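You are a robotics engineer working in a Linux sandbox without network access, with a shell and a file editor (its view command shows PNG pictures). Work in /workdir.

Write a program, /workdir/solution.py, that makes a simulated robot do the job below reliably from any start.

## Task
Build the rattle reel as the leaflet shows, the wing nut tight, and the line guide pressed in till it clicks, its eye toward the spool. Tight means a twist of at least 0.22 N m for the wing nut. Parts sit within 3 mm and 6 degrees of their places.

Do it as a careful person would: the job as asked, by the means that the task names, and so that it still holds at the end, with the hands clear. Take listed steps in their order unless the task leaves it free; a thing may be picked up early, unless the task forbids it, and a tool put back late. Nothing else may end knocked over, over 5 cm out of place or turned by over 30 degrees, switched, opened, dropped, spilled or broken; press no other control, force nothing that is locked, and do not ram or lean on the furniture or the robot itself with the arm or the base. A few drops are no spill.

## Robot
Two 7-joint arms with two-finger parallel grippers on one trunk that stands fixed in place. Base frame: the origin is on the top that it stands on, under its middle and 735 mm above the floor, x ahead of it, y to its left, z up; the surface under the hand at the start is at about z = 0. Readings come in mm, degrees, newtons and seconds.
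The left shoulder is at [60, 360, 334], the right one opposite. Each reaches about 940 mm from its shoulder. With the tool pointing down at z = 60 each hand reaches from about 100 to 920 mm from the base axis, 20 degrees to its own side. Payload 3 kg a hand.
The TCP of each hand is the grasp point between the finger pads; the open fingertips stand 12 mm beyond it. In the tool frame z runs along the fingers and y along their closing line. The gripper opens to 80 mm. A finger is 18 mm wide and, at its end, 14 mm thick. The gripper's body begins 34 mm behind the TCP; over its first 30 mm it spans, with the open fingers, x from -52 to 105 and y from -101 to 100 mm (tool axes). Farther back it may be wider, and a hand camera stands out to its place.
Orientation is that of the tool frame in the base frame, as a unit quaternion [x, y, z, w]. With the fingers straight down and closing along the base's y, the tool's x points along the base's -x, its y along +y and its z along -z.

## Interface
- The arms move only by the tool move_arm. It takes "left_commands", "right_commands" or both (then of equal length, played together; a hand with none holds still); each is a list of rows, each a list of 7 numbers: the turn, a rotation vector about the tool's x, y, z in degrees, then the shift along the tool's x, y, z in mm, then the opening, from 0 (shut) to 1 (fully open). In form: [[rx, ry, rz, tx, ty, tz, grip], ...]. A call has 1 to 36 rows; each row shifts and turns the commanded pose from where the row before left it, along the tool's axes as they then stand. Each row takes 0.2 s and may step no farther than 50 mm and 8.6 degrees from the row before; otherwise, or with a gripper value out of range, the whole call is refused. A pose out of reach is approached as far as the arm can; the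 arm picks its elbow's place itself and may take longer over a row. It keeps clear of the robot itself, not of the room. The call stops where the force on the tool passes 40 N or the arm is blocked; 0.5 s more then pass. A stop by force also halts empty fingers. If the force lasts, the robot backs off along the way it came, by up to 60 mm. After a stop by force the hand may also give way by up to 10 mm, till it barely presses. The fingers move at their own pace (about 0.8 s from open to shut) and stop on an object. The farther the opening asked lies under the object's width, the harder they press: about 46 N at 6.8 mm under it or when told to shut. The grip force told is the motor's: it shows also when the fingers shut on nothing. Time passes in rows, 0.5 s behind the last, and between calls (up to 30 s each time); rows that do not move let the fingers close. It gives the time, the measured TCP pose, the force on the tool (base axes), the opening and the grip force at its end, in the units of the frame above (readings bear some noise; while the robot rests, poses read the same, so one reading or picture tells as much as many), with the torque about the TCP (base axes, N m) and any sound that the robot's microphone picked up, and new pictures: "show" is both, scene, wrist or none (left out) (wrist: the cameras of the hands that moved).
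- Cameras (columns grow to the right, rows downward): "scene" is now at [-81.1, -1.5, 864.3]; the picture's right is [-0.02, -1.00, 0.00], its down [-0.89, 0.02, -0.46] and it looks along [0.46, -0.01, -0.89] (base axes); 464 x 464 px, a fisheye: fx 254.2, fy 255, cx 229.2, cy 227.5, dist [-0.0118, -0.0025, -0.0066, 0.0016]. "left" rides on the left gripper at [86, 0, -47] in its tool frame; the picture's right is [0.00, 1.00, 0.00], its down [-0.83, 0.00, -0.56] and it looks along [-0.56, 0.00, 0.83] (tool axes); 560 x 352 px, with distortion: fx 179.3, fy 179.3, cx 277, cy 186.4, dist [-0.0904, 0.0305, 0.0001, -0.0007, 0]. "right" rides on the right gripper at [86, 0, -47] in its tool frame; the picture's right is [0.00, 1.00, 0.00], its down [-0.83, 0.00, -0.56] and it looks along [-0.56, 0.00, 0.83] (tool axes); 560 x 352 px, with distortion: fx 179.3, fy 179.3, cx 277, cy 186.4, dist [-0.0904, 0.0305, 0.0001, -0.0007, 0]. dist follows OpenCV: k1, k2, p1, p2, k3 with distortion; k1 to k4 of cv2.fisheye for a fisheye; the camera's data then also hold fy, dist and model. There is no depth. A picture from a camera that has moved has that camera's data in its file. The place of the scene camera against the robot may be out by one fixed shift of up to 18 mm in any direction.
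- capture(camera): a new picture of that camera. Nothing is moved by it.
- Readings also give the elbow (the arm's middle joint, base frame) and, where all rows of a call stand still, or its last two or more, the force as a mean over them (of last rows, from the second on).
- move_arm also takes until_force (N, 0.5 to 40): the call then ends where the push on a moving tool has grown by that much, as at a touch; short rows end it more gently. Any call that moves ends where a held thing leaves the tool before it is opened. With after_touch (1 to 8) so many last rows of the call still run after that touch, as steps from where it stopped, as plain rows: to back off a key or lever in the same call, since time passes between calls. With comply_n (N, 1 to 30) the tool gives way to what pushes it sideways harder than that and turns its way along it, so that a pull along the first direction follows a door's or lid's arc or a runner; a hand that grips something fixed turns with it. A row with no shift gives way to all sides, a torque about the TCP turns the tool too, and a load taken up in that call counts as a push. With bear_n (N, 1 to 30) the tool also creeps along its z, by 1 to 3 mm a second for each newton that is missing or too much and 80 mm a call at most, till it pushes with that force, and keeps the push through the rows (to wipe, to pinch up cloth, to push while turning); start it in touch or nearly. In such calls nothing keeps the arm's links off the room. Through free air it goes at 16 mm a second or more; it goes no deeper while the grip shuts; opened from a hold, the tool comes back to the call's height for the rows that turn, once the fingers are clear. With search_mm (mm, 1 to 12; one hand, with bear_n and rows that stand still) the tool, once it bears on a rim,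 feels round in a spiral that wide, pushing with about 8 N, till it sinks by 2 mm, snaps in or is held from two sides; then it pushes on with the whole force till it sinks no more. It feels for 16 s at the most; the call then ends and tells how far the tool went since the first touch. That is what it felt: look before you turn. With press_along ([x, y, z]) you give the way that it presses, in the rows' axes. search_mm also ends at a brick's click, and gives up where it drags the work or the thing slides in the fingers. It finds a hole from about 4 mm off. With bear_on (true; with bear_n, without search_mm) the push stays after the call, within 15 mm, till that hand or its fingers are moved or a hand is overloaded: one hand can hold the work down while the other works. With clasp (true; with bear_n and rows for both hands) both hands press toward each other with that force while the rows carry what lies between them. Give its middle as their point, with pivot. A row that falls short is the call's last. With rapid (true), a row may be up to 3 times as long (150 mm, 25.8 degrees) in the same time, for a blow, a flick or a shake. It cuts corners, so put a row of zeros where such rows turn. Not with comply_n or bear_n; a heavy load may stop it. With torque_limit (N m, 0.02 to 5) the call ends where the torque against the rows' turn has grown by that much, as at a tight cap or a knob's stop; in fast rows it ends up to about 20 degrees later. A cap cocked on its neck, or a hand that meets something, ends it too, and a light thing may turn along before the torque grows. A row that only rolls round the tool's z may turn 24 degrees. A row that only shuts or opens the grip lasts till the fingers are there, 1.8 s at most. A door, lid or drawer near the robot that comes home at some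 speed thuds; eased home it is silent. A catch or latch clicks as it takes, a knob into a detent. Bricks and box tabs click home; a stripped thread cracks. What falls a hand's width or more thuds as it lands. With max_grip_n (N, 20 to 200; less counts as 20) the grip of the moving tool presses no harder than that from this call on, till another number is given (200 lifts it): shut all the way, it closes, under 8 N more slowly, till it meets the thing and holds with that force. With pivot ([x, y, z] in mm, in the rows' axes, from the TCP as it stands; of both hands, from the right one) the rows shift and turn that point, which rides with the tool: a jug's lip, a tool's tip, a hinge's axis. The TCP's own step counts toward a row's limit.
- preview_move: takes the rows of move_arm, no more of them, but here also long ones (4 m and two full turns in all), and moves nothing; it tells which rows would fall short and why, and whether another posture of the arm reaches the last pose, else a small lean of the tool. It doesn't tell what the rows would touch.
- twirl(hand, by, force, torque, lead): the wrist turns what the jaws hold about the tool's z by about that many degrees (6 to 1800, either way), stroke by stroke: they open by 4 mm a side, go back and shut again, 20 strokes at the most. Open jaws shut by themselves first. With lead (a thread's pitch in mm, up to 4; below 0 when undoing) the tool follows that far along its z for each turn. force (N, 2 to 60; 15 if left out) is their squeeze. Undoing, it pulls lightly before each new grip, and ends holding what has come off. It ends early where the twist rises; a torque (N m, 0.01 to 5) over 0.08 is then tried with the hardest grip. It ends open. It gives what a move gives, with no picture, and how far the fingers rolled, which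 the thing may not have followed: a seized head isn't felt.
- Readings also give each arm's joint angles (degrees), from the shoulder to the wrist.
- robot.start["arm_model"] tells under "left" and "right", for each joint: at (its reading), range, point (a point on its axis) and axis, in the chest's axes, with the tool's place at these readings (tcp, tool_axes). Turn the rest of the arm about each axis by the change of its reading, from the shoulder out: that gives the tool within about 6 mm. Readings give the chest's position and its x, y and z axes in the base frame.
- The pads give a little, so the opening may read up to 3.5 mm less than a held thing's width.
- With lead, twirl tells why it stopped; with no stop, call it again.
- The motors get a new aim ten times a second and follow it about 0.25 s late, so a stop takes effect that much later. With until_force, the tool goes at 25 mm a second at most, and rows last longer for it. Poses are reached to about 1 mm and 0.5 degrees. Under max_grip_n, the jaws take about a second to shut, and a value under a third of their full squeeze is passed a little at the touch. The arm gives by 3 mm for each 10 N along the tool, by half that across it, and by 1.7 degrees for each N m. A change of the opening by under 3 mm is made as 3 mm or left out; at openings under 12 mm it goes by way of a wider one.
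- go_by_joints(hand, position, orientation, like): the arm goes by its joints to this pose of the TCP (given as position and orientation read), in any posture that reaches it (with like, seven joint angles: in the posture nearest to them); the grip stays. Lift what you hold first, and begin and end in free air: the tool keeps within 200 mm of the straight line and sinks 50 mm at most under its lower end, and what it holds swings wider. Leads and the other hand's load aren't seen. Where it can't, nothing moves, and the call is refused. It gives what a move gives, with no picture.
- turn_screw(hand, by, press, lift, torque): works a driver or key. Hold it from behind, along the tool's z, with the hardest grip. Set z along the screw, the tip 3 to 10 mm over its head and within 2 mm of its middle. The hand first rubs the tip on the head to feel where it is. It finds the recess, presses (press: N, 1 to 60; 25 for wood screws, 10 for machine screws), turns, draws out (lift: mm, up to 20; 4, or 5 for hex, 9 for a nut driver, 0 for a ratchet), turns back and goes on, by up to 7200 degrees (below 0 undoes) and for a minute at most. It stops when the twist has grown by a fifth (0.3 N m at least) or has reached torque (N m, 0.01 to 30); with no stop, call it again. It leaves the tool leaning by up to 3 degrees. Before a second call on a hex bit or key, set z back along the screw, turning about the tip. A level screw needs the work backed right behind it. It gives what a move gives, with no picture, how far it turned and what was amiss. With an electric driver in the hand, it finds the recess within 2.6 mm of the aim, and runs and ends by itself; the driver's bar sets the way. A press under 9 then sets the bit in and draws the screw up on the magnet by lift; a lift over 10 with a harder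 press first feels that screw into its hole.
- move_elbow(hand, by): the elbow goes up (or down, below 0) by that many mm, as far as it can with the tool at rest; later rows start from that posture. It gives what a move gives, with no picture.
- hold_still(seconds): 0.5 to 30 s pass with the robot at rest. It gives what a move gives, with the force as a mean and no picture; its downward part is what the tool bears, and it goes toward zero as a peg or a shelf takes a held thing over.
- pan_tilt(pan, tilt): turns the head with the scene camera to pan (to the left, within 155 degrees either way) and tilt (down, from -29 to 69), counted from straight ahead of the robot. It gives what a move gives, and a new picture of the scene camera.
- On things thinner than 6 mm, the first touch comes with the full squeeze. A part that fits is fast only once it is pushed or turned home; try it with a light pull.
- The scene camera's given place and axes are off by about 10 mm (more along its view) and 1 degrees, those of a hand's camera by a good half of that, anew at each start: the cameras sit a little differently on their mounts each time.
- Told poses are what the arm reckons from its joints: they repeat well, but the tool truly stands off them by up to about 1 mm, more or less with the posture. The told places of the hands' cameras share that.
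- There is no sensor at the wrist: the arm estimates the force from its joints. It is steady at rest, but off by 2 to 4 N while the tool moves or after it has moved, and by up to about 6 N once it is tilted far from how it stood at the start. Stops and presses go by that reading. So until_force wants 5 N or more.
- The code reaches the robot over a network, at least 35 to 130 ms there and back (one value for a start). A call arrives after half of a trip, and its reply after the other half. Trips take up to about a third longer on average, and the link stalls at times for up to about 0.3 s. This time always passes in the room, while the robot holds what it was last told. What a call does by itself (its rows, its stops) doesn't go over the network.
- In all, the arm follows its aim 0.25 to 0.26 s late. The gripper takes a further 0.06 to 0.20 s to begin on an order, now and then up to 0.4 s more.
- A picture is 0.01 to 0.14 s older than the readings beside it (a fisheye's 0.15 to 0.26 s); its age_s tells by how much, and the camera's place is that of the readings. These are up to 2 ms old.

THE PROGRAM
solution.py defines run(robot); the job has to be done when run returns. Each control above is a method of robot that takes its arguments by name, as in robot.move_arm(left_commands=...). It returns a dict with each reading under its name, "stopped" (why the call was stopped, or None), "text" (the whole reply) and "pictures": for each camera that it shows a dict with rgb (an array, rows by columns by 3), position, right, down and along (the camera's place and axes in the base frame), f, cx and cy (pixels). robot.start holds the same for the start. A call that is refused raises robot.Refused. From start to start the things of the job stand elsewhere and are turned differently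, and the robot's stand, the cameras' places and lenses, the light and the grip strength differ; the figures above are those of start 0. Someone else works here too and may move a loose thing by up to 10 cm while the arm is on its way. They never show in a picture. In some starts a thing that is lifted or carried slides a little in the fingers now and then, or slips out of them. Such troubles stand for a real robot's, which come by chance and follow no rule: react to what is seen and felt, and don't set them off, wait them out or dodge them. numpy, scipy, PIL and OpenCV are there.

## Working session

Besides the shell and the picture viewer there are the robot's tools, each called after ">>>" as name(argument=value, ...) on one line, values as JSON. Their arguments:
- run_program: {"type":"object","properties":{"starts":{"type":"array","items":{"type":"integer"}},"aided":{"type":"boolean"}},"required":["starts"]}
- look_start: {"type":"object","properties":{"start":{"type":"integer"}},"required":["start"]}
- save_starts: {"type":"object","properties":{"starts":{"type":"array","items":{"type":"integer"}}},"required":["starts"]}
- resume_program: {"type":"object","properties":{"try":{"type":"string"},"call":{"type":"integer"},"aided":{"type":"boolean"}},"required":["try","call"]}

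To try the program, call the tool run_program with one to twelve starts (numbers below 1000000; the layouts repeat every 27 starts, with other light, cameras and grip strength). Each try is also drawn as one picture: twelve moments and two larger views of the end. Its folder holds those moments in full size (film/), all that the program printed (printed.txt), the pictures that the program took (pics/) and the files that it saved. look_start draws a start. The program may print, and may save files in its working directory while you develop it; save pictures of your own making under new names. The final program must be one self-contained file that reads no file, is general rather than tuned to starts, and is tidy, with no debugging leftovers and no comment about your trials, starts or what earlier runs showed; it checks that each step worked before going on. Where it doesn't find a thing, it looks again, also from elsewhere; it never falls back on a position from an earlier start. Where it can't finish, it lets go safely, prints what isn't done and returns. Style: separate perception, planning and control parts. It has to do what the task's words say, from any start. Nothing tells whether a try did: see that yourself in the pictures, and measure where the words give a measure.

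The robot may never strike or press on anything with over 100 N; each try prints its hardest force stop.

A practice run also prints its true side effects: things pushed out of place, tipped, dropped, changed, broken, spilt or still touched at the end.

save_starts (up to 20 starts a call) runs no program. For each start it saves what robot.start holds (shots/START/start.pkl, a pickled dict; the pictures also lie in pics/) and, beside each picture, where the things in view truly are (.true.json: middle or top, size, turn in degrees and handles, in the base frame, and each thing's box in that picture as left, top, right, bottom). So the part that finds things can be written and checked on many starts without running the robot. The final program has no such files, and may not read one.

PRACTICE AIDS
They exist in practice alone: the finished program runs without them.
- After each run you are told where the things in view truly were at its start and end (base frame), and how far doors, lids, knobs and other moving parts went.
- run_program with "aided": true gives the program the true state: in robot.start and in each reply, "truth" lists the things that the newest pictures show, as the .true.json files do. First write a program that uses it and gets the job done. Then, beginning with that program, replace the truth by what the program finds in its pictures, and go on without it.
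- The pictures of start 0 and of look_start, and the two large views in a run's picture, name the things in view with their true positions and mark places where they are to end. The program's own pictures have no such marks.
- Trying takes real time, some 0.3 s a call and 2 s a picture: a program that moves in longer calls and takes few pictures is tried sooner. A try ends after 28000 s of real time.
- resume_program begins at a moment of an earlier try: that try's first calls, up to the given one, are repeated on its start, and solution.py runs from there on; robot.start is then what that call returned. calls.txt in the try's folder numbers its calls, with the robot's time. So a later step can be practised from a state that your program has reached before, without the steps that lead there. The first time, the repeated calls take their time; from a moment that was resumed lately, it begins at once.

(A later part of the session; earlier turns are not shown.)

```bash
cd /workdir && cat src/e_plan.py
```

```text
# ======================================================================================
# Planning: room, reach and routes
# ======================================================================================

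class Relief:
    """The height of all that stands on the table, on a 1 mm grid, grown sideways by some margins."""

    MARGINS = (1, 3, 6, 12)
    CORNER, CELLS = np.array([-250.0, -950.0]), np.array([1350, 1600])

    def __init__(self, bodies):
        hulls = [body.pose(hull) for body in bodies for hull in body.shape.hulls]
        hulls.sort(key=lambda hull: hull[:, 2].max())
        levels = [np.zeros(self.CELLS[::-1], np.float32) for _ in self.MARGINS]
        for hull in hulls:
            outline = cv2.convexHull(np.rint((hull[:, :2] - self.CORNER) * 8).astype(np.int32))
            top = max(float(hull[:, 2].max()), 0.0)
            for margin, level in zip(self.MARGINS, levels):
                cv2.fillConvexPoly(level, outline, top, cv2.LINE_8, 3)
                if margin > 1:
                    cv2.polylines(level, [outline], True, top, 2 * margin - 1, cv2.LINE_8, 3)
        self.levels = np.array(levels).reshape(len(levels), -1)

    def rise(self, points, margins=slice(None)):
        """How far a cloud of points (or each of many) must rise to be clear, for each margin; below 0: room to spare."""
        col, row = (np.clip(points[..., k] - self.CORNER[k] + 0.5, 0, self.CELLS[k] - 1).astype(int) for k in (0, 1))
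        return (self.levels[margins].take(row * self.CELLS[0] + col, -1) - points[..., 2]).max(-1)


@functools.lru_cache(maxsize=None)
def palm_points():
    """Points on the hand behind the fingers, with some room to spare."""
    shape = Shape().solid_box((-22, -103, -62), (22, 103, -32)).solid_box((-32, -103, -104), (32, 103, -62))
    shape.solid_box((-56, -19, -90), (-22, 19, -43.5))
    shape.solid_box((-35, -12, -8), (35, 12, 8), Pose([55, 0, -80.5], turn(EY, -21)))
    shape.solid_box((-16, -17, -16), (16, 17, 17), Pose([92.4, 0, -67], turn(EY, -34)))
    points = np.vstack([shape.skin(6.0), Shape().solid_cylinder(52, -180, -104).skin(14.0)])
    return points[shape.distance(points + 2 * EZ) > -1.5]


@functools.lru_cache(maxsize=64)
def finger_points(opening, shut):
    """Points on all that the fingers sweep from the opening to where they shut."""
    shape = Shape()
    for side in (-1, 1):
        inner, outer = side * shut / 2, side * opening / 2
        shape.solid_box((-9, inner, -6.5), (9, outer + side * 14.5, FINGERTIP))
        shape.solid_box((-10.5, inner + side * 8, -14), (10.5, outer + side * 21, -6.5))
        shape.solid_box((-10.5, inner + side * 12, -34), (10.5, outer + side * 26.5, -14))
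    return shape.skin(3.0)


class Chain:
    """An arm's joints: in what posture it holds a pose of the tool, and how hard that is."""

    BOWL = np.array([turn(toward(a), tip) @ -EZ for tip, step in ((0, 360), (30, 60), (60, 36), (90, 30))
                     for a in range(0, 360, step)])
    # Spots on the hand, and how far the robot keeps the wrist and each of them from its own axes.
    SPOTS = np.array([(0, 0, -240), (0, 80, -50), (0, -80, -50), (90, 0, -67), (0, 0, 0)])
    FROM_OTHER_ARM = (225, 192, 130, 130, 122, 120)
    FROM_MAST = (140, 125, 90, 90, 85, 95)

    def __init__(self, start, hand):
        model = start["arm_model"][hand]
        chest = Pose(start["chest position"], np.array(start["chest axes"]).T)
        self.rest, self.limits = np.array(model["at"], float), np.array(model["range"], float).T
        self.points, self.axes = chest(model["point"]), np.array(model["axis"]) @ chest.R.T
        self.tool = chest @ Pose(model["tcp"], np.array(model["tool_axes"]).T)
        self.shoulder = self.points[0]
        self.roll_sense = -np.sign(self.axes[6] @ self.tool.axis)

    def forward(self, joints):
        """Points and axes of the joints, and places and axes of the tool, for rows of joint angles."""
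        R, t = np.tile(np.eye(3), (len(joints), 1, 1)), np.zeros((len(joints), 3))
        points, axes = [], []
        for k in range(7):
            points.append(R @ self.points[k] + t)
            axes.append(R @ self.axes[k])
            spin = Rotation.from_rotvec(axes[k] * (joints[:, [k]] - self.rest[k]), degrees=True).as_matrix()
            R, t = spin @ R, points[k] + np.einsum("nij,nj->ni", spin, t - points[k])
        return np.stack(points, 1), np.stack(axes, 1), R @ self.tool.p + t, R @ self.tool.R

    def postures(self, poses):
        """Joint angles for the poses with the elbow up, and a strain that is infinite out of reach."""
        p, R = np.array([pose.p for pose in poses]), np.array([pose.R for pose in poses])
        joints = np.tile([0.0, 15.0, 0.0, 120.0, 0.0, 45.0, 0.0], (len(poses), 1))
        bearing = np.array([self.bearing(pose) - self.bearing(self.tool) for pose in poses])
        twist = np.array([twist_of(pose.R) - twist_of(self.tool.R) for pose in poses])
        joints[:, 0] = self.rest[0] + self.axes[0, 2] * bearing
        joints[:, 6] = self.rest[6] + self.roll_sense * (twist - bearing)
        for _ in range(25):
            points, axes, at, facing = self.forward(joints)
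            miss = np.c_[p - at, 300 * Rotation.from_matrix(R @ facing.transpose(0, 2, 1)).as_rotvec()]
            J = np.concatenate([np.cross(axes, at[:, None] - points), 300 * axes], 2) * [[1], [1], [0], *[[1]] * 4]
            pull = np.linalg.solve(J.transpose(0, 2, 1) @ J + 150 * np.eye(6), miss[:, :, None])
            joints += np.clip(np.degrees(J @ pull)[:, :, 0], -20, 20)
            joints[:, 3] = joints[:, 3].clip(30, 185)
        middle = self.limits.mean(0)
        joints[:, 6] = middle[6] + wrap(joints[:, 6] - middle[6])
        room = np.minimum(joints - self.limits[0], self.limits[1] - joints)
        room[:, 3] = np.minimum(room[:, 3] + 1, joints[:, 3] - 38)
        strain = 1.5 * (np.maximum(1 - room / [20, 20, 20, 14, 60, 20, 60], 0) ** 2).sum(1)
        spots = np.concatenate([points[:, [5]], p[:, None] + np.einsum("nij,kj->nki", R, self.SPOTS)], 1)
        for centre, needs in ((self.shoulder * [1, -1, 0], self.FROM_OTHER_ARM), (0 * EZ, self.FROM_MAST)):
            gaps = np.linalg.norm((spots - centre)[:, :, :2], axis=2)
            strain += (np.maximum(needs - gaps + 12, 0).max(1) / 16) ** 2
        return joints, np.where((np.linalg.norm(miss, axis=1) < 3) & (room.min(1) > 2), strain, np.inf)

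    def bearing(self, pose):
        return heading_of(pose([0, 0, -210]) - self.shoulder)

    def link_points(self, joints, swivels=(0,)):
        """For each posture, points on the underside of the wrist and the forearm, swivelled about the tool's axis."""
        points, axes, _, _ = self.forward(joints)
        wrist, flange, up, across = points[:, 5], points[:, 6], self.roll_sense * axes[:, 4], axes[:, 5]
        head = flange + axes[:, 6] * ((wrist - flange) * axes[:, 6]).sum(1, keepdims=True)
        balls = [(head, 60), (wrist + 220 * up, 60), (wrist + 290 * up, 60), (points[:, 3], 70)]
        for swivel in swivels:
            spin = Rotation.from_rotvec(swivel * axes[:, 6], degrees=True)
            balls += [(head + spin.apply(wrist - head + along * up - aside * across), 54)
                      for along, aside in ((0, -5), (0, 40), (0, 85), (70, 80), (140, 55))]
        return np.concatenate([centre[:, None] + r * self.BOWL for centre, r in balls], 1)

    def link_cost(self, joints, relief):
        """What it costs that the links are near to things; the arm picks its swivel itself."""
        upright_rise, any_rise = (relief.rise(self.link_points(joints, swivels), -1) for swivels in ((0,), (-50, -25, 25, 50)))
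        return np.where(upright_rise > -5, np.inf, 7 * np.clip(any_rise / 15 + 0.7, 0, 1))


def twist_of(R):
    """The heading of a tool, once it is swung back to point straight down."""
    return heading_of(turn_between(R[:, 2], -EZ) @ -R[:, 0])


def sweep(chain, start, goal, roll):
    """Poses from start to goal, turning the way round in which the last joint rolls by about roll."""
    wanted = chain.roll_sense * roll + chain.bearing(goal) - chain.bearing(start)
    first = twist_of(start.R)
    twist = wanted + wrap(twist_of(goal.R) - first - wanted)
    swings = [Rotation.from_matrix(turn_between(-EZ, pose.axis)).as_rotvec() for pose in (start, goal)]
    count = 1 + int(max(np.linalg.norm(goal.p - start.p) / 42, abs(twist) / 7.5,
                        np.degrees(np.linalg.norm(swings[1] - swings[0])) / 7.5))
    return [Pose(start.p + t * (goal.p - start.p),
                 Rotation.from_rotvec((1 - t) * swings[0] + t * swings[1]).as_matrix() @ tool_down(first + t * twist))
            for t in np.arange(1, count + 1) / count]


def routes(chain, joints, start, goal, cloud, relief, floor, hubs):
    """Ways from start to goal that go up, across and down, clear of everything; the shortest first.

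    None of them folds the elbow to its end: the arm gets round that by postures which it can't leave.
    """
    first_fold = chain.postures([start])[0][0, 3]
    for hub in [None, *hubs]:
        stops = [goal]
        if hub is not None:
            halfway = sweep(chain, start, goal, chain.postures([goal])[0][0, 6] - joints[6])
            stops.insert(0, Pose([*hub[:2], max(start.p[2], goal.p[2])], tool_down(twist_of(halfway[len(halfway) // 2].R))))
        way, roll = [start], joints[6]
        for stop, posture in zip(stops, chain.postures(stops)[0]):
            way += sweep(chain, way[-1], stop, posture[6] - roll)
            roll = posture[6]
        links, points = chain.link_points(chain.postures(way)[0], (-50, 0, 50)), np.array([pose(cloud) for pose in way])
        rises = [relief.rise(points, -1) + 10, floor - points[:, :, 2].min(1), relief.rise(links, -1) + 15]
        heights = maximum_filter1d([pose.p[2] for pose in way] + np.max(rises, 0), 3)
        ends = np.linspace(max(start.p[2], heights[0]), max(goal.p[2], heights[-1]), len(way))
        level = np.maximum(ends, np.minimum(np.maximum.accumulate(heights), np.maximum.accumulate(heights[::-1])[::-1]))
        way = [Pose([*pose.p[:2], z], pose.R) for pose, z in zip(way, level)] + [goal]
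        if level.max() < 460 and chain.postures(way)[0][:, 3].max() < max(chain.limits[1, 3], first_fold + 1):
            yield way


def escapes(start, cloud, relief):
    """Clear ways from the start to high above the table that begin with a step to one side; the shortest first."""
    for reach, rise, heading in itertools.product((40, 120, 250), (120, 60, 30, 0), range(0, 360, 45)):
        lifted = start.shifted(rise * EZ)
        if relief.rise(lifted(cloud) + np.linspace(0, reach, 30)[:, None, None] * toward(heading), 2).max() < -3:
            aside = lifted.shifted(reach * toward(heading))
            yield [lifted, aside, aside.shifted(max(300 - aside.p[2], 0) * EZ)]


# ======================================================================================
# Planning: grips
# ======================================================================================

class Hold(NamedTuple):
    """Where a part is pinched to be fitted."""

    width: float            # between the pads
    height: float           # of the pinch on the part's axis
    depth: float            # of the pinch along the fingers, from the TCP
    first: float = 0.0      # a heading of the tool, in the part's frame, that it can be pinched from
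    period: int = 15        # of these headings
    shallow: float = 2.0    # by how much the pinch may be nearer to the fingertips


# The hubs of the halves have facets, and turn in the fingers unless they are pinched on two of them.
HOLDS = {
    "spacer": Hold(24, 7, 7),
    "bushing": Hold(12.5, 60, 4),
    "red half": Hold(22, 38.5, 6, 7.5),
    "bell": Hold(14, 10.5, 7),
    "rung": Hold(9.9, 45, 6),
    "cream half": Hold(26, 20, 6.5, 7.5),
    "washer": Hold(26, 1.5, 7.5, shallow=4.3),
    "wing nut": Hold(17.8, 5.8, 8, 0, 180),
    "guide": Hold(12.6, 33, 5, shallow=3.5),
}
# Other pinches, the best first: the spot, the width, and the axis of the part along which the fingers close.
PINCHES = {
    "spacer": [((0, 0, 6), 24, 0), ((0, 0, 6), 12, 2)],
    "bushing": [*(((0, 0, z), 12.5, 0) for z in (50, 19, 34.5, 62, 7)), ((0, 0, 34.5), 66, 2)],
    "bell": [((0, 0, 9), 15, 0), ((0, 0, 5), 16, 0), ((0, 0, 8.9), 17.8, 2)],
    "rung": [*(((0, 0, z), 9.9, 0) for z in (37, 15, 26, 45, 7)), ((0, 0, 26), 50, 2)],
    "wing nut": [((0, 0, 14.1), 40.7, 0), ((0, 0, 5.8), 17.8, 1), ((14, 0, 14.5), 3.8, 1), ((-14, 0, 14.5), 3.8, 1)],
    "guide": [*(((0, 0, z), 12.6, closing) for closing in (1, 0) for z in (31, 20)), ((0, 0, 30.5), 61, 2)],
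}
LEANS = (0, 10, -10, 20, -20, 31, -31, 43, -43, 54, -54, 66, -66)
ROOM_TO_TAKE, ROOM_TO_LEAVE = 14.0, 8.0
AWKWARD, EASY_ENOUGH, TOO_HARD = 4.0, 8.0, 28.0
SPOOL_ROOM = 122.0
ROUND_ABOUT = np.array([r * toward(a) for r in np.linspace(0, 1, 6) for a in range(0, 360, 20)])


class Grip(NamedTuple):
    """The tool and the middle of the pinch, in the frame of the part that is held."""

    pose: Pose
    pinch: np.ndarray
    width: float
    cost: float = 0.0


class Goal(NamedTuple):
    """The poses in which a part may be put down, each with a cost."""

    seats: list
    costs: list
    fall: float = 0.0       # how far above the seat it may be let go
    fall_cost: float = 0.1  # for each mm of that


class Transfer(NamedTuple):
    """One way to take a part to its goal."""

    hand: str
    grip: Grip
    seat: Pose
    fall: float
    cost: float


@functools.lru_cache(maxsize=None)
def fitting_grips(name):
    """All grips by the part's hold in which only the pads touch it."""
    hold, grips = HOLDS[name], []
    hand = np.vstack([finger_points(hold.width + ROOM_TO_TAKE, hold.width + 3.6), palm_points()])
    for lean, side, shallow in itertools.product(LEANS, (0, 2.5, -2.5, 4.5, -4.5, 6, -6), (0, hold.shallow)):
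        clear = {}
        for heading in np.arange(hold.first, 360, hold.period):
            R = tool_down(heading, lean)
            pose = Pose(hold.height * EZ - R @ [side, 0, hold.depth + shallow], R)
            alike = heading % PERIODS.get(name, hold.period)
            if alike not in clear:
                clear[alike] = SHAPES[name].distance(pose(hand)).min() > 1.45
            if clear[alike]:
                grips.append(Grip(pose, hold.height * EZ, hold.width, abs(lean) / 25 + (side / 4) ** 2 + 0.3 * shallow))
    return grips


def rough_grips(part, ground):
    """Grips of a part as it lies, as deep as the ground lets the fingers go: enough to shift it or stand it up."""
    grips = []
    for rank, (spot, width, closing) in enumerate(PINCHES.get(part.name, ())):
        across, pinch = part.pose.R[:, closing], part.pose(spot)
        hand = np.vstack([finger_points(width + ROOM_TO_TAKE, width + 5), palm_points()])
        # A lying shaft touches the pads along a line, so that their corners are enough to hold it.
        firm, deepest = (9.5, 10.3) if part.shape.middle[2] > 20 and closing < 2 else (6.5, 9.7)
        for way, lean, side in itertools.product((90, -90), (*LEANS[:9], 25, -25), (0, 3, -3, 4.5, -4.5, 6, -6)):
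            R = tool_down(heading_of(across) + way, lean)
            below = pinch[2] - ground - 1.0 - (9 * abs(R[2, 0]) + side * R[2, 0])
            depth = max(FINGERTIP + below / R[2, 2], 4.0)
            tool = Pose(pinch - R @ [side, 0, depth], R)
            far_end = part.name in RODS and part.pose.tilt > 45 and R[:, 2] @ (pinch - part.middle) > 1
            if abs(across[2]) < 0.4 and depth < deepest and not far_end and part.distance(tool(hand)).min() > 1.0:
                cost = 2 + 0.7 * rank + abs(lean) / 40 + (side / 5) ** 2 + max(depth - firm, 0) ** 2 / 1.5
                grips.append(Grip(part.pose.inverse() @ tool, np.array(spot, float), width, cost))
    return grips


def room_cost(relief, tool, fingers, fall, fall_cost):
    """What it costs to have the hand so near to things, and how far it is best raised for that."""
    if tool.axis[2] > -0.38 or abs(tool.R[2, 1]) > 0.45:
        return np.inf, 0.0
    rise = np.maximum(relief.rise(tool(fingers))[:3, None] + 0.9, relief.rise(tool(palm_points()))[1:] + 0.5).clip(0)
    cost = np.where(rise <= fall, np.add.outer([1.5, 0.3, 0.0], [1.0, 0.25, 0.0]) + fall_cost * rise, np.inf)
    return cost.min() + 4 * abs(tool.R[2, 1]), rise.ravel()[cost.argmin()]


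def efforts(grips, frames, arms, relief, room, fall=0.0, fall_cost=0.0):
    """For each grip on a part in each frame: the tool's axes, each arm's cost, and the fall."""
    tools = [frame @ grip.pose for grip in grips for frame in frames]
    axes = np.array([tool.R.ravel() for tool in tools])
    widths = np.repeat([grip.width for grip in grips], len(frames))

    def groups(*columns):
        return np.unique(np.rint(np.c_[columns] + 0.123), axis=0, return_index=True, return_inverse=True)[1:]

    firsts, group = groups(20 * axes, [3 * tool.p for tool in tools], widths)
    near, falls = np.array([room_cost(relief, tools[k], finger_points(widths[k] + room, widths[k]), fall, fall_cost)
                            for k in firsts])[group.ravel()].T
    costs, usable = np.tile(near, (len(arms), 1)), np.flatnonzero(np.isfinite(near))
    if len(usable):
        firsts, group = groups(20 * axes[usable], [frames[k % len(frames)].p for k in usable])
        poses = [tools[k].shifted(height * EZ) for height in (0, 90) for k in usable[firsts]]
        for cost, arm in zip(costs, arms):
            joints, strain = arm.chain.postures(poses)
            ease = (2 * strain + np.abs(joints[:, 6] - arm.joints[6]) / 500).reshape(2, -1).max(0)
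            cost[usable] += (ease + arm.chain.link_cost(joints[:len(firsts)], relief))[group.ravel()]
    shape = (len(grips), len(frames))
    return axes.reshape(*shape, 9), costs.reshape(-1, *shape), falls.reshape(shape)


class Choices:
    """The ways to take a part to a goal, ranked by the room for the hand and the ease of the arm."""

    def __init__(self, part, goal, scene, arms, grips, most=None, held=False):
        """most limits the grips that are tried at the goal; held says that the part is in the hand already."""
        self.part, self.goal, self.arms = part, goal, arms
        relief = Relief(scene.solids(without=part))
        self.pick_axes, picks, _ = efforts(grips, [part.pose], arms, relief, ROOM_TO_TAKE)
        picks = picks[:, :, 0] + np.add.outer([0.6 * arm.parked for arm in arms], [grip.cost for grip in grips])
        picks = np.zeros_like(picks) if held else picks
        kept = np.argsort(picks.min(0))[:max((picks.min(0) < TOO_HARD).sum(), 1)]
        if most:
            kinds = np.c_[8 * self.pick_axes[kept, 0], [grips[k].width / 10 for k in kept]]
            firsts = np.unique(np.rint(kinds), axis=0, return_index=True)[1]
            kept = kept[np.sort(firsts)][:most]
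        self.grips, self.picks, self.pick_axes = [grips[k] for k in kept], picks[:, kept], self.pick_axes[kept, 0]
        self.place_axes, self.places, self.falls = efforts(self.grips, goal.seats, arms, relief, ROOM_TO_LEAVE,
                                                           goal.fall, goal.fall_cost)
        self.places += goal.costs

    def best(self):
        total = self.picks[:, :, None] + self.places
        a, g, s = np.unravel_index(total.argmin(), total.shape)
        if total[a, g, s] < TOO_HARD:
            return Transfer(self.arms[a].hand, self.grips[g], self.goal.seats[s], self.falls[g, s], total[a, g, s])
        return None

    def reject(self, transfer, placing):
        """Rules out the pick or the placing of this transfer, and makes those like it dearer."""
        frame, axes, costs = ((transfer.seat, self.place_axes, self.places) if placing else
                              (self.part.pose, self.pick_axes, self.picks))
        gaps = np.degrees(np.linalg.norm(axes - (frame.R @ transfer.grip.pose.R).ravel(), axis=-1)) / np.sqrt(2)
        costs[[arm.hand for arm in self.arms].index(transfer.hand)] += np.where(gaps < 3, np.inf, 3 * np.exp(-(gaps / 40) ** 2))

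    def avoid(self, seat):
        """Makes this seat, and those like it, dearer."""
        for k, other in enumerate(self.goal.seats):
            gap = np.linalg.norm(other.p - seat.p) / 40 + np.linalg.norm(other.R - seat.R)
            self.places[:, :, k] += np.inf if other is seat else 2 * np.exp(-gap ** 2)


def crowding(spot, relief):
    """What it costs that things stand round the spot."""
    return max(relief.rise(spot + 110 * ROUND_ABOUT)[0] - 35, 0) / 60


def free_spots(part, scene, arms, count):
    """Level places on the board with room round them, within easy reach of both arms."""
    relief = Relief(scene.solids(without=part))
    spots = scene.board.pose(grid(120, 10, (2 * EX, EY)))
    spots[:, 2] = scene.ground(spots)
    foot = np.hypot(*part.shape.corners[:, :2].T).max()
    base, room = (0.5 * foot, foot + 2) if foot > 30 else (foot + 5, part.shape.radius + 12)
    spots = np.array([spot for spot in spots
                      if np.linalg.norm(spot - part.middle) > 40 and spot[2] < BOARD_TOP + 3
                      and np.linalg.norm((spot - scene.axle)[:2]) > SPOOL_ROOM
                      and np.ptp(scene.ground(spot + base * ROUND_ABOUT)) < 1
                      and relief.rise(spot + room * ROUND_ABOUT)[2] < 1]).reshape(-1, 3)
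    if not len(spots):
        return []
    costs = np.array([crowding(spot, relief) for spot in spots])
    for other in scene.loose:
        costs += 0.5 * (other is not part) * (np.linalg.norm(spots - other.middle, axis=1) < 55 + other.shape.radius)
    for arm in arms:
        poses = [Pose(spot + 70 * EZ, tool_down(heading_of(spot - arm.chain.shoulder))) for spot in spots]
        costs += np.minimum(arm.chain.postures(poses)[1], 3)
    chosen = []
    for spot in spots[np.argsort(costs)]:
        if len(chosen) < count and all(np.linalg.norm(spot - other) > 55 for other in chosen):
            chosen.append(spot)
    return chosen


def goal_aside(part, scene, arms, may_lie=True, held=False):
    """Places to put a part down for a new grip: on its foot, or tipped so little that it drops onto it."""
    stances, fall = [(np.eye(3), 0.0)], 3.0
    if part.pose.tilt > 45 and part.name in LYING:
        stances += [(LYING[part.name], 11.0)] * may_lie + [(turn(EX, 180), 0.0)] * (part.name in RODS)
        if part.shape.middle[2] < 12:
            stances, fall = stances + [(turn(EX, tilt), (tilt / 26) ** 3) for tilt in (12, 26, 36)], 36.0
    if held:
        stances, fall = stances + [(part.pose.R, 12.0)], 36.0
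    spots = free_spots(part, scene, arms, 8)
    stances = [(turn(EZ, yaw) @ R, cost) for R, cost in stances for yaw in range(0, 360, 30)]
    return Goal([resting(part.shape, spot, R) for spot in spots for R, _ in stances],
                [0.15 * k + cost for k in range(len(spots)) for _, cost in stances], fall, fall_cost=0.1)


def landed(part, seat):
    """The pose in which a part comes to rest that is let go in this seat."""
    return seat if 45 < seat.tilt < 135 else upright([*seat.p[:2], part.at(seat).lowest], seat.yaw)


def trouble_to_take(part, scene, arms):
    """What it will cost to take the part for fitting from where it lies, once the spool stands on the axle."""
    spool = Body(Shape().solid_cylinder(DISC_RADIUS, 0, AXLE_TOP), Pose(scene.axle))
    relief = Relief([spool, *(body for body in scene.solids(without=part) if body.name != "red half")])
    grips = fitting_grips(part.name)
    costs = efforts(grips, [part.pose], arms, relief, ROOM_TO_TAKE)[1][:, :, 0] + [grip.cost for grip in grips]
    return np.inf if part.pose.tilt > 45 else costs.min()


def detour(part, scene, arms, will_do, moves=2, limit=TOO_HARD):
    """Choices that put the part aside, by any grip, to where it will do after so many moves at most; or None."""
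    goal, start = goal_aside(part, scene, arms, may_lie=moves > 1), part.pose
    grips = fitting_grips(part.name) + rough_grips(part, scene.ground(part.middle[None])[0])
    choices = Choices(part, goal, scene, arms, grips, most=40) if goal.seats else None
    for _ in range(12):
        transfer = choices and choices.best()
        if not transfer or transfer.cost > limit:
            break
        part.pose = landed(part, transfer.seat)
        onward = will_do() or part.pose.tilt > 45 and detour(part, scene, arms, will_do, moves - 1)
        part.pose = start
        if onward:
            return choices
        choices.avoid(transfer.seat)
    return None


def plan(part, goal, scene, arms, roundabout, balked):
    """Choices that take the part to the goal, or else aside to where it can be taken from; or None.

    balked says that the arms couldn't follow the direct way, which then comes last.
    """
    def direct():
        return Choices(part, goal, scene, arms, fitting_grips(part.name))

    choices, aside = direct(), None
    best = choices.best()
    cost = best.cost if best and not balked else np.inf
    if roundabout and cost >= EASY_ENOUGH:
        aside = detour(part, scene, arms, lambda: direct().best(), limit=min(cost - 2, TOO_HARD))
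    return aside or (choices if best and (roundabout or not balked) else None)


def shoves(part, scene, arms, length=55):
    """Arms, and poses from and to which their shut fingers push the part into the open; the best first."""
    around, with_part = Relief(scene.solids(without=part)), Relief(scene.solids())
    fingers, floor = finger_points(0, 0), np.array([*part.middle[:2], part.lowest])
    backs, steps, found = np.arange(12, 60, 3)[:, None], np.linspace(0, 1, 12)[:, None], []
    for heading in range(0, 360, 20):
        way = toward(heading)
        if around.rise(floor + 2 * EZ + way * (8 + length * steps), 1) > 0:
            continue
        end = floor + length * way
        gain = crowding(end, around) + max(around.rise(end + 36 * ROUND_ABOUT)[0], 0) / 10
        gain += max(SPOOL_ROOM + 30 - np.linalg.norm((end - scene.axle)[:2]), 0) / 30
        for twist, lean in itertools.product(range(0, 360, 45), LEANS[:7]):
            R = tool_down(heading + twist, lean)
            tool = Pose(floor + EZ - R @ [0, 0, FINGERTIP] + 9 * abs(R[2, 0]) * EZ, R)
            room = with_part.rise(tool(fingers) - (backs * way)[:, None], 1) < 0
            if room.any():
                back = backs[room.argmax(), 0]
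                path = (way * (length * steps - back))[:, None]
                if max(around.rise(tool(fingers) + path, 0).max(), around.rise(tool(palm_points()) + path, 1).max()) < 0:
                    cost = gain + abs(lean) / 30 + 0.7 * (twist % 90 > 0) + back / 30
                    found.append((cost, tool.shifted(-back * way), tool.shifted((length - back) * way)))
    ranked = []
    for arm in arms if found else ():
        joints, strain = arm.chain.postures([pose for _, *ends in found for pose in ends])
        ease = (2 * strain + arm.chain.link_cost(joints, around)).reshape(-1, 2).max(1)
        ranked += [(cost + extra, arm, start, end) for (cost, start, end), extra in zip(found, ease)]
    return [item[1:] for item in sorted(ranked, key=lambda item: item[0]) if item[0] < TOO_HARD]


def screwing_poses(nut, arms):
    """Arms and poses of their tools square on the nut, the easiest first."""
    hold = HOLDS["wing nut"]
    poses = [Pose(nut.pose.p + (hold.height + hold.depth) * EZ, tool_down(nut.pose.yaw + side)) for side in (0, 180)]
    ranked = [(strain + abs(joints[6] - arm.chain.limits[:, 6].mean() - 40 * arm.chain.roll_sense) / 50, arm, pose)
              for arm in arms for pose, joints, strain in zip(poses, *arm.chain.postures(poses))]
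    return [(arm, pose) for cost, arm, pose in sorted(ranked, key=lambda item: item[0]) if cost < TOO_HARD]


def viewpoints(place, arms, relief, heights=(70, 130), leans=(-35, -15, 10), ahead=0):
    """Arms and poses of their tools for a look at the place, the easiest first."""
    poses = [Pose(place + height * EZ + ahead * toward(heading), tool_down(heading, lean))
             for height in heights for heading in range(0, 360, 30) for lean in leans]
    poses = [pose for pose in poses
             if max(relief.rise(pose(points), -1) for points in (palm_points(), finger_points(40, 40))) < -8]
    ranked = [(strain + 0.5 * arm.parked + pose.p[2] / 200 + abs(joints[6] - arm.joints[6]) / 400, arm, pose)
              for arm in arms if poses for pose, joints, strain in zip(poses, *arm.chain.postures(poses))]
    return [(arm, pose) for cost, arm, pose in sorted(ranked, key=lambda item: item[0]) if cost < 5]
```

```bash
cd /workdir && cat src/f_control.py
```

```text
# ======================================================================================
# Control
# ======================================================================================

class Stuck(Exception):
    """A step that the robot can't do."""


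class Mishap(Exception):
    """Something that went wrong, which a new try may put right."""


class Slip(Mishap):
    """A part has left the fingers."""


class Arm:
    """One arm: its readings, the pose that it was last told, and its camera."""

    TIGHT = 0.55  # N m as read; the reading may be 0.2 over the true twist

    def __init__(self, robot, hand):
        self.robot, self.hand = robot, hand
        self.mount, self.chain = Mount(), Chain(robot.start, hand)
        self.held, self.grip, self.parked, self.clicked = None, None, False, False
        self.offset = np.zeros(3)
        self.read(robot.start)
        self.aim = self.pose
        self.opening = FULL_OPENING if self.width > 75 else self.width

    def read(self, reply):
        def reading(name):
            return np.array(reply[f"{self.hand}_{name}"], float)

        self.reply = reply
        self.pose = Pose(reading("position") + self.offset, Rotation.from_quat(reading("orientation")).as_matrix())
        self.width = float(reading("width"))
        self.force, self.torque = reading("wrist_force"), reading("wrist_torque")
        self.joints = reading("joint angles")
        self.clicked |= any(sound in str(reply.get("heard")) for sound in ("click", "snap"))

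    def rows_through(self, poses, step=48.0, swing=8.4):
        """Rows that lead from the aim through the poses, each with the aim that it leaves."""
        rows, start = [], self.aim
        for goal in poses:
            spin = Rotation.from_matrix(start.R.T @ goal.R).as_rotvec(degrees=True)
            count = int(max(np.linalg.norm(goal.p - start.p) / step, np.linalg.norm(spin) / swing)) + 1
            shift, R = (goal.p - start.p) / count, Rotation.from_rotvec(spin / count, degrees=True).as_matrix()
            for _ in range(count):
                row = [*(spin / count), *(shift @ start.R), self.opening / FULL_OPENING]
                start = Pose(start.p + shift, start.R @ R)
                rows.append(([float(x) for x in row], start))
        return rows

    def send(self, rows, **options):
        self.read(self.robot.move_arm(**{f"{self.hand}_commands": rows}, **options))
        return not self.reply["stopped"] and "out of reach" not in self.reply["text"]

    def move(self, poses, step=48.0, swing=8.4, **options):
        """Goes through the poses; tells whether the arm got to the end."""
        rows = self.rows_through(poses, step, swing)
        for first in range(0, len(rows), 36):
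            chunk = rows[first:first + 36]
            before, self.aim = self.aim, chunk[-1][1]
            if not self.send([row for row, _ in chunk], **options):
                self.resume_from_stop(before)
                return False
            self.follow_reading()
        return True

    def resume_from_stop(self, before):
        if "row's line" in (self.reply["stopped"] or "") and np.allclose(before.R, self.aim.R, atol=1e-3):
            way = unit(self.aim.p - before.p)
            self.aim = self.aim.shifted(way * (way @ (self.pose.p - self.aim.p)))
            if np.linalg.norm(self.aim.p - self.pose.p) < 2.0:
                return
        self.aim = self.pose

    def follow_reading(self):
        """Draws the reckoned aim toward the reading: in free air the arm keeps that close to it."""
        spin = Rotation.from_matrix(self.pose.R @ self.aim.R.T).as_rotvec()
        gap = self.pose.p - self.aim.p
        if np.linalg.norm(self.force) < 6.0:
            self.aim = Pose(self.pose.p - np.clip(0.7 * gap, -0.45, 0.45),
                            Rotation.from_rotvec(0.25 * spin).as_matrix() @ self.aim.R)

    def can_follow(self, poses):
        stride = len(poses) // 16 + 1
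        poses = poses[:2] + poses[2:-3:stride] + poses[2:][-3:]
        rows = [row for row, _ in self.rows_through(poses, step=600.0, swing=90.0)]
        try:
            return "fall short" not in self.robot.preview_move(**{f"{self.hand}_commands": rows})["text"]
        except self.robot.Refused:
            return False

    def go_by_joints(self, goal):
        """Goes to the goal joint by joint, with the elbow up; tells whether it got there."""
        try:
            self.read(self.robot.go_by_joints(
                hand=self.hand, position=goal.p.tolist(), like=self.chain.postures([goal])[0][0].tolist(),
                orientation=Rotation.from_matrix(goal.R).as_quat().tolist()))
        except self.robot.Refused:
            return False
        self.aim = self.pose
        return not self.reply["stopped"]

    def spare_forearm(self, things):
        """Lifts an elbow that has sunk, if the forearm would near things as the hand goes down; False on a stop."""
        postures = np.vstack([self.chain.postures([self.pose])[0], self.joints])
        upright_elbow, elbow = self.chain.forward(postures)[0][:, 3, 2]
        if elbow < upright_elbow - 40 and Relief(things).rise(self.chain.link_points(postures), -1)[1] > -self.pose.p[2]:
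            self.read(self.robot.move_elbow(hand=self.hand, by=float(upright_elbow - elbow)))
            self.aim = self.pose
        return not self.reply["stopped"]

    def still_row(self):
        return [0.0] * 6 + [self.opening / FULL_OPENING]

    def set_opening(self, opening, **options):
        self.opening = float(np.clip(opening, 0, FULL_OPENING))
        self.send([self.still_row()] * 2, **options)

    def rise(self, by, step=5.0):
        """Goes straight up, slowly at first."""
        slow = [self.aim.shifted(k * EZ) for k in (4, 8, 12) if k < by]
        return self.move([*slow, self.aim.shifted(by * EZ)], step=step)

    def lower(self, goal, rims=(), end=0.0, up=EZ):
        """Feels its way down to end mm over the goal, slowest near the rims; gives how far it fell short."""
        heights = [max(self.aim.p[2] - goal.p[2], end + 0.1)]
        while heights[-1] > end:
            near = min(abs(heights[-1] - 1 - rim) for rim in (*rims, 0)) < 4
            heights.append(max(heights[-1] - (1.5 if near else 4.5), end))
        self.move([goal.shifted(height * up / up[2]) for height in heights[1:]], until_force=8)
        return self.pose.p[2] - goal.p[2] - end

    def take(self, part, grip):
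        """Comes down on the part from right above it, pinches it and lifts it; tells whether it has it."""
        pick, self.clicked = part.pose @ grip.pose, False
        up = part.pose.axis if part.pose.tilt < 25 else EZ
        self.move([pick.shifted((part.highest + 18 - pick.p[2]) * up / up[2])])
        if self.lower(pick, up=up) < 2.5 and self.pinch(part, grip):
            self.move([self.aim.shifted(10 * up), self.aim.shifted(10 * up + 16 * EZ)], step=5.0)
            return True
        self.rise(part.highest + 30 - self.aim.p[2], 10.0)
        return False

    def pinch(self, part, grip):
        """Shuts the fingers on the part, and opens them again unless they find its width; tells which."""
        pose = self.pose.inverse() @ part.pose
        self.set_opening(0)
        if -4.5 < self.width - grip.width < 3.5 and self.width > 1.0:
            self.held = part.at(pose.shifted(-pose(grip.pinch)[1] * EY))
            self.grip = grip._replace(width=self.width)
            return True
        self.set_opening(max(grip.width, self.width) + ROOM_TO_TAKE)
        return False

    def holds(self):
        return self.width > max(self.grip.width - 5.0, 1.0)

    def let_go(self):
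        self.set_opening(self.grip.width + 1 + ROOM_TO_LEAVE)
        self.held = None

    def height_over(self, seat):
        """How far the held part is over its seat."""
        return self.pose(self.held.pose.p)[2] - seat.p[2]

    def insert(self, seat, rims, end, snug):
        """Lowers the held part over its rims, pecking about where it meets one; tells whether it is in.

        The pecks go farthest along the pads, where the part may have slid unseen. A snug part may bind
        as soon as it enters its second rim, and would then pull out what it sits on.
        """
        place, deep = seat @ self.held.pose.inverse(), rims[1] - 0.8 if snug else rims[-1] - 4.0
        frame = turn(EZ, twist_of(place.R))
        shifts = [r * toward(a + first) for r, first in ((0.9, 0), (1.7, 30)) for a in (0, 180, 60, 240, 120, 300)]
        shifts += [side * r * EX for r in (2.6, 3.8, 5.0) for side in (1, -1)]
        self.move([place.shifted((rims[0] + 4) * EZ)], step=4.0)
        self.lower(place, rims, end)
        for shift in [*shifts, None]:
            height = self.height_over(seat)
            caught = height < rims[0] - 4.0 and (shift is None or np.linalg.norm(shift) > 2)
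            if not self.holds() or not self.reply["stopped"] or height < max(end + 1.0, deep) or caught:
                return self.holds()
            if shift is not None:
                peck = place.shifted(frame @ shift)
                self.move([Pose([*p[:2], self.pose.p[2] + 3], place.R) for p in (self.aim.p, peck.p)])
                self.lower(peck, rims, end)
        return False

    def press(self, place, forces):
        """Presses down past the place, each time harder, till something clicks; tells whether it did."""
        for force in forces:
            if not self.clicked:
                self.move([place.shifted(-22 * EZ)], step=1.5, until_force=force)
        return self.clicked

    def shove(self, start, end):
        """Comes down with the shut fingers, and pushes what lies before them as far as it goes easily."""
        if self.lower(start) < 2.5:
            self.move([end], step=5.0, until_force=8)
            self.move([self.aim.shifted(4 * unit(start.p - end.p))])
        self.rise(70, 20.0)

    def roll(self, by, rest=0, **options):
        """Turns the tool clockwise about its own axis, and rests for some rows; gives how far it got."""
        before, count = twist_of(self.pose.R), int(np.ceil(by / 12))
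        self.send([[0, 0, by / count, 0, 0, 0, self.opening / FULL_OPENING]] * count + [self.still_row()] * rest, **options)
        self.aim = self.pose
        return by / 2 + wrap(before - twist_of(self.pose.R) - by / 2)

    def stroke(self, **options):
        """Turns the pinched nut as far as the wrist has room, in small steps once it resists; gives (tight, how far)."""
        room = max(self.chain.roll_sense * (self.joints[6] - self.chain.limits[:, 6].mean()) + 75, 5.0)
        turned = self.roll(room, torque_limit=0.25, **options)
        for _ in range(40):
            if (self.torque[2] > 0.2 or self.reply["stopped"]) and turned < room + 50:
                turned += self.roll(3, rest=3)
                if self.torque[2] > self.TIGHT:
                    return True, turned
            elif turned < room - 3:
                turned += self.roll(room - turned, torque_limit=0.25)
        return False, turned

    def screw_down(self, grasp, depth):
        """Turns a wing nut down by up to that depth, from this pose of the tool on it; gives (tight, how far)."""
        tight, total, start = False, 0.0, grasp.shifted(EZ)
        if self.lower(start) > 2.5:
            return tight, total
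        for stroke in range(20):
            self.move([start])
            self.set_opening(0)
            pinched = self.width > 12
            if pinched:
                tight, turned = self.stroke(**({"bear_n": 5} if stroke in (0, 1, 14) else {}))
                total += turned
            self.set_opening(50)
            self.aim = self.pose
            if tight or not pinched:
                break
            over = Pose(grasp.p + (1 - min(total * PITCH / 360, depth)) * EZ, tool_down(twist_of(self.pose.R)))
            start = over @ Pose(R=turn(EZ, -180))
            self.move([over, over @ Pose(R=turn(EZ, -90)), start])
        return tight, total

    def look(self):
        self.send([self.still_row()], show="wrist")
        view = View(self.reply["pictures"][self.hand], self.mount, self.pose.shifted(-self.offset), self.width)
        view.drift = self.offset.copy()
        return view

    def correct(self, offset):
        """Takes note of how far the tool truly stands off its told place."""
        self.pose, self.aim = self.pose.shifted(offset - self.offset), self.aim.shifted(offset - self.offset)
        self.offset = offset.copy()

    def load(self):
        return [] if self.held is None else [self.held.at(self.pose @ self.held.pose)]

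    def cloud(self):
        """Points on the hand and on what it holds, in the tool's frame."""
        held = [] if self.held is None else [self.held.pose(self.held.shape.skin(4.0))]
        opening = round(max(self.width, self.opening))
        return np.vstack([palm_points(), finger_points(opening, opening), *held])


class Rig:
    """Both arms, moved round the things of the scene; one is parked while the other works."""

    PARKS = {"left": (-15.0, 380.0, 430.0), "right": (-85.0, 520.0, 380.0)}
    CRUISE = 85.0

    def __init__(self, robot, scene):
        self.scene = scene
        self.arms = {hand: Arm(robot, hand) for hand in HANDS}

    def travel(self, arm, goal, then=(), floor=CRUISE):
        """Takes the hand to the goal by a clear way, if it can then go on and back up; tells whether it got there."""
        for other in self.arms.values():
            if other is not arm and not other.parked:
                self.park(other)
        return self.drive(arm, goal, [*then, goal.shifted(max(170 - goal.p[2], 1) * EZ)], floor)

    def ways(self, arm, start, joints, goal, cloud, floor=CRUISE):
        hubs = [self.scene.board.pose([x, 0, 0]) for x in (0, 200)] + [arm.chain.shoulder + 430 * EX]
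        return routes(arm.chain, joints, start, goal, cloud, Relief(self.scene.solids()), floor, hubs)

    def drive(self, arm, goal, then, floor):
        for way in self.ways(arm, arm.aim, arm.joints, goal, arm.cloud(), floor):
            if arm.can_follow(way + list(then)):
                arm.parked = False
                return arm.move(way[:-1]) and arm.spare_forearm(self.scene.solids()) and arm.move(way[-1:])
        return False

    def can_carry(self, arm, pick, above, place):
        """Whether the arm, which stands over the pick, can go on from there to the place."""
        ways = self.ways(arm, pick, arm.joints, above, arm.cloud(), self.CRUISE + 50)
        return any(arm.can_follow([pick, *way, place]) for way in ways)

    def look(self, arm, focus):
        """A picture from the hand, whose place is put right by the board and the bracket in it."""
        view = arm.look()
        self.scene.register(view, focus, arm.load())
        arm.correct(view.drift)
        return view

    def unwind(self, arm, goal):
        """Gets an arm out of a cramped posture: high up by any way, and from there to the goal."""
        for way in escapes(arm.aim, arm.cloud(), Relief(self.scene.solids())):
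            if arm.can_follow(way):
                return arm.move(way) and (arm.go_by_joints(goal) or self.drive(arm, goal, (), 150.0))
        return False

    def park(self, arm):
        bearing, radius, z = self.PARKS[arm.hand]
        place = arm.chain.shoulder + radius * toward(bearing)
        rest = Pose([*place[:2], z], tool_down(bearing))
        arm.parked = self.drive(arm, rest, (), 150.0) or self.unwind(arm, rest)
        if not arm.parked:
            raise Stuck(f"the {arm.hand} arm can't get out of the way")
```

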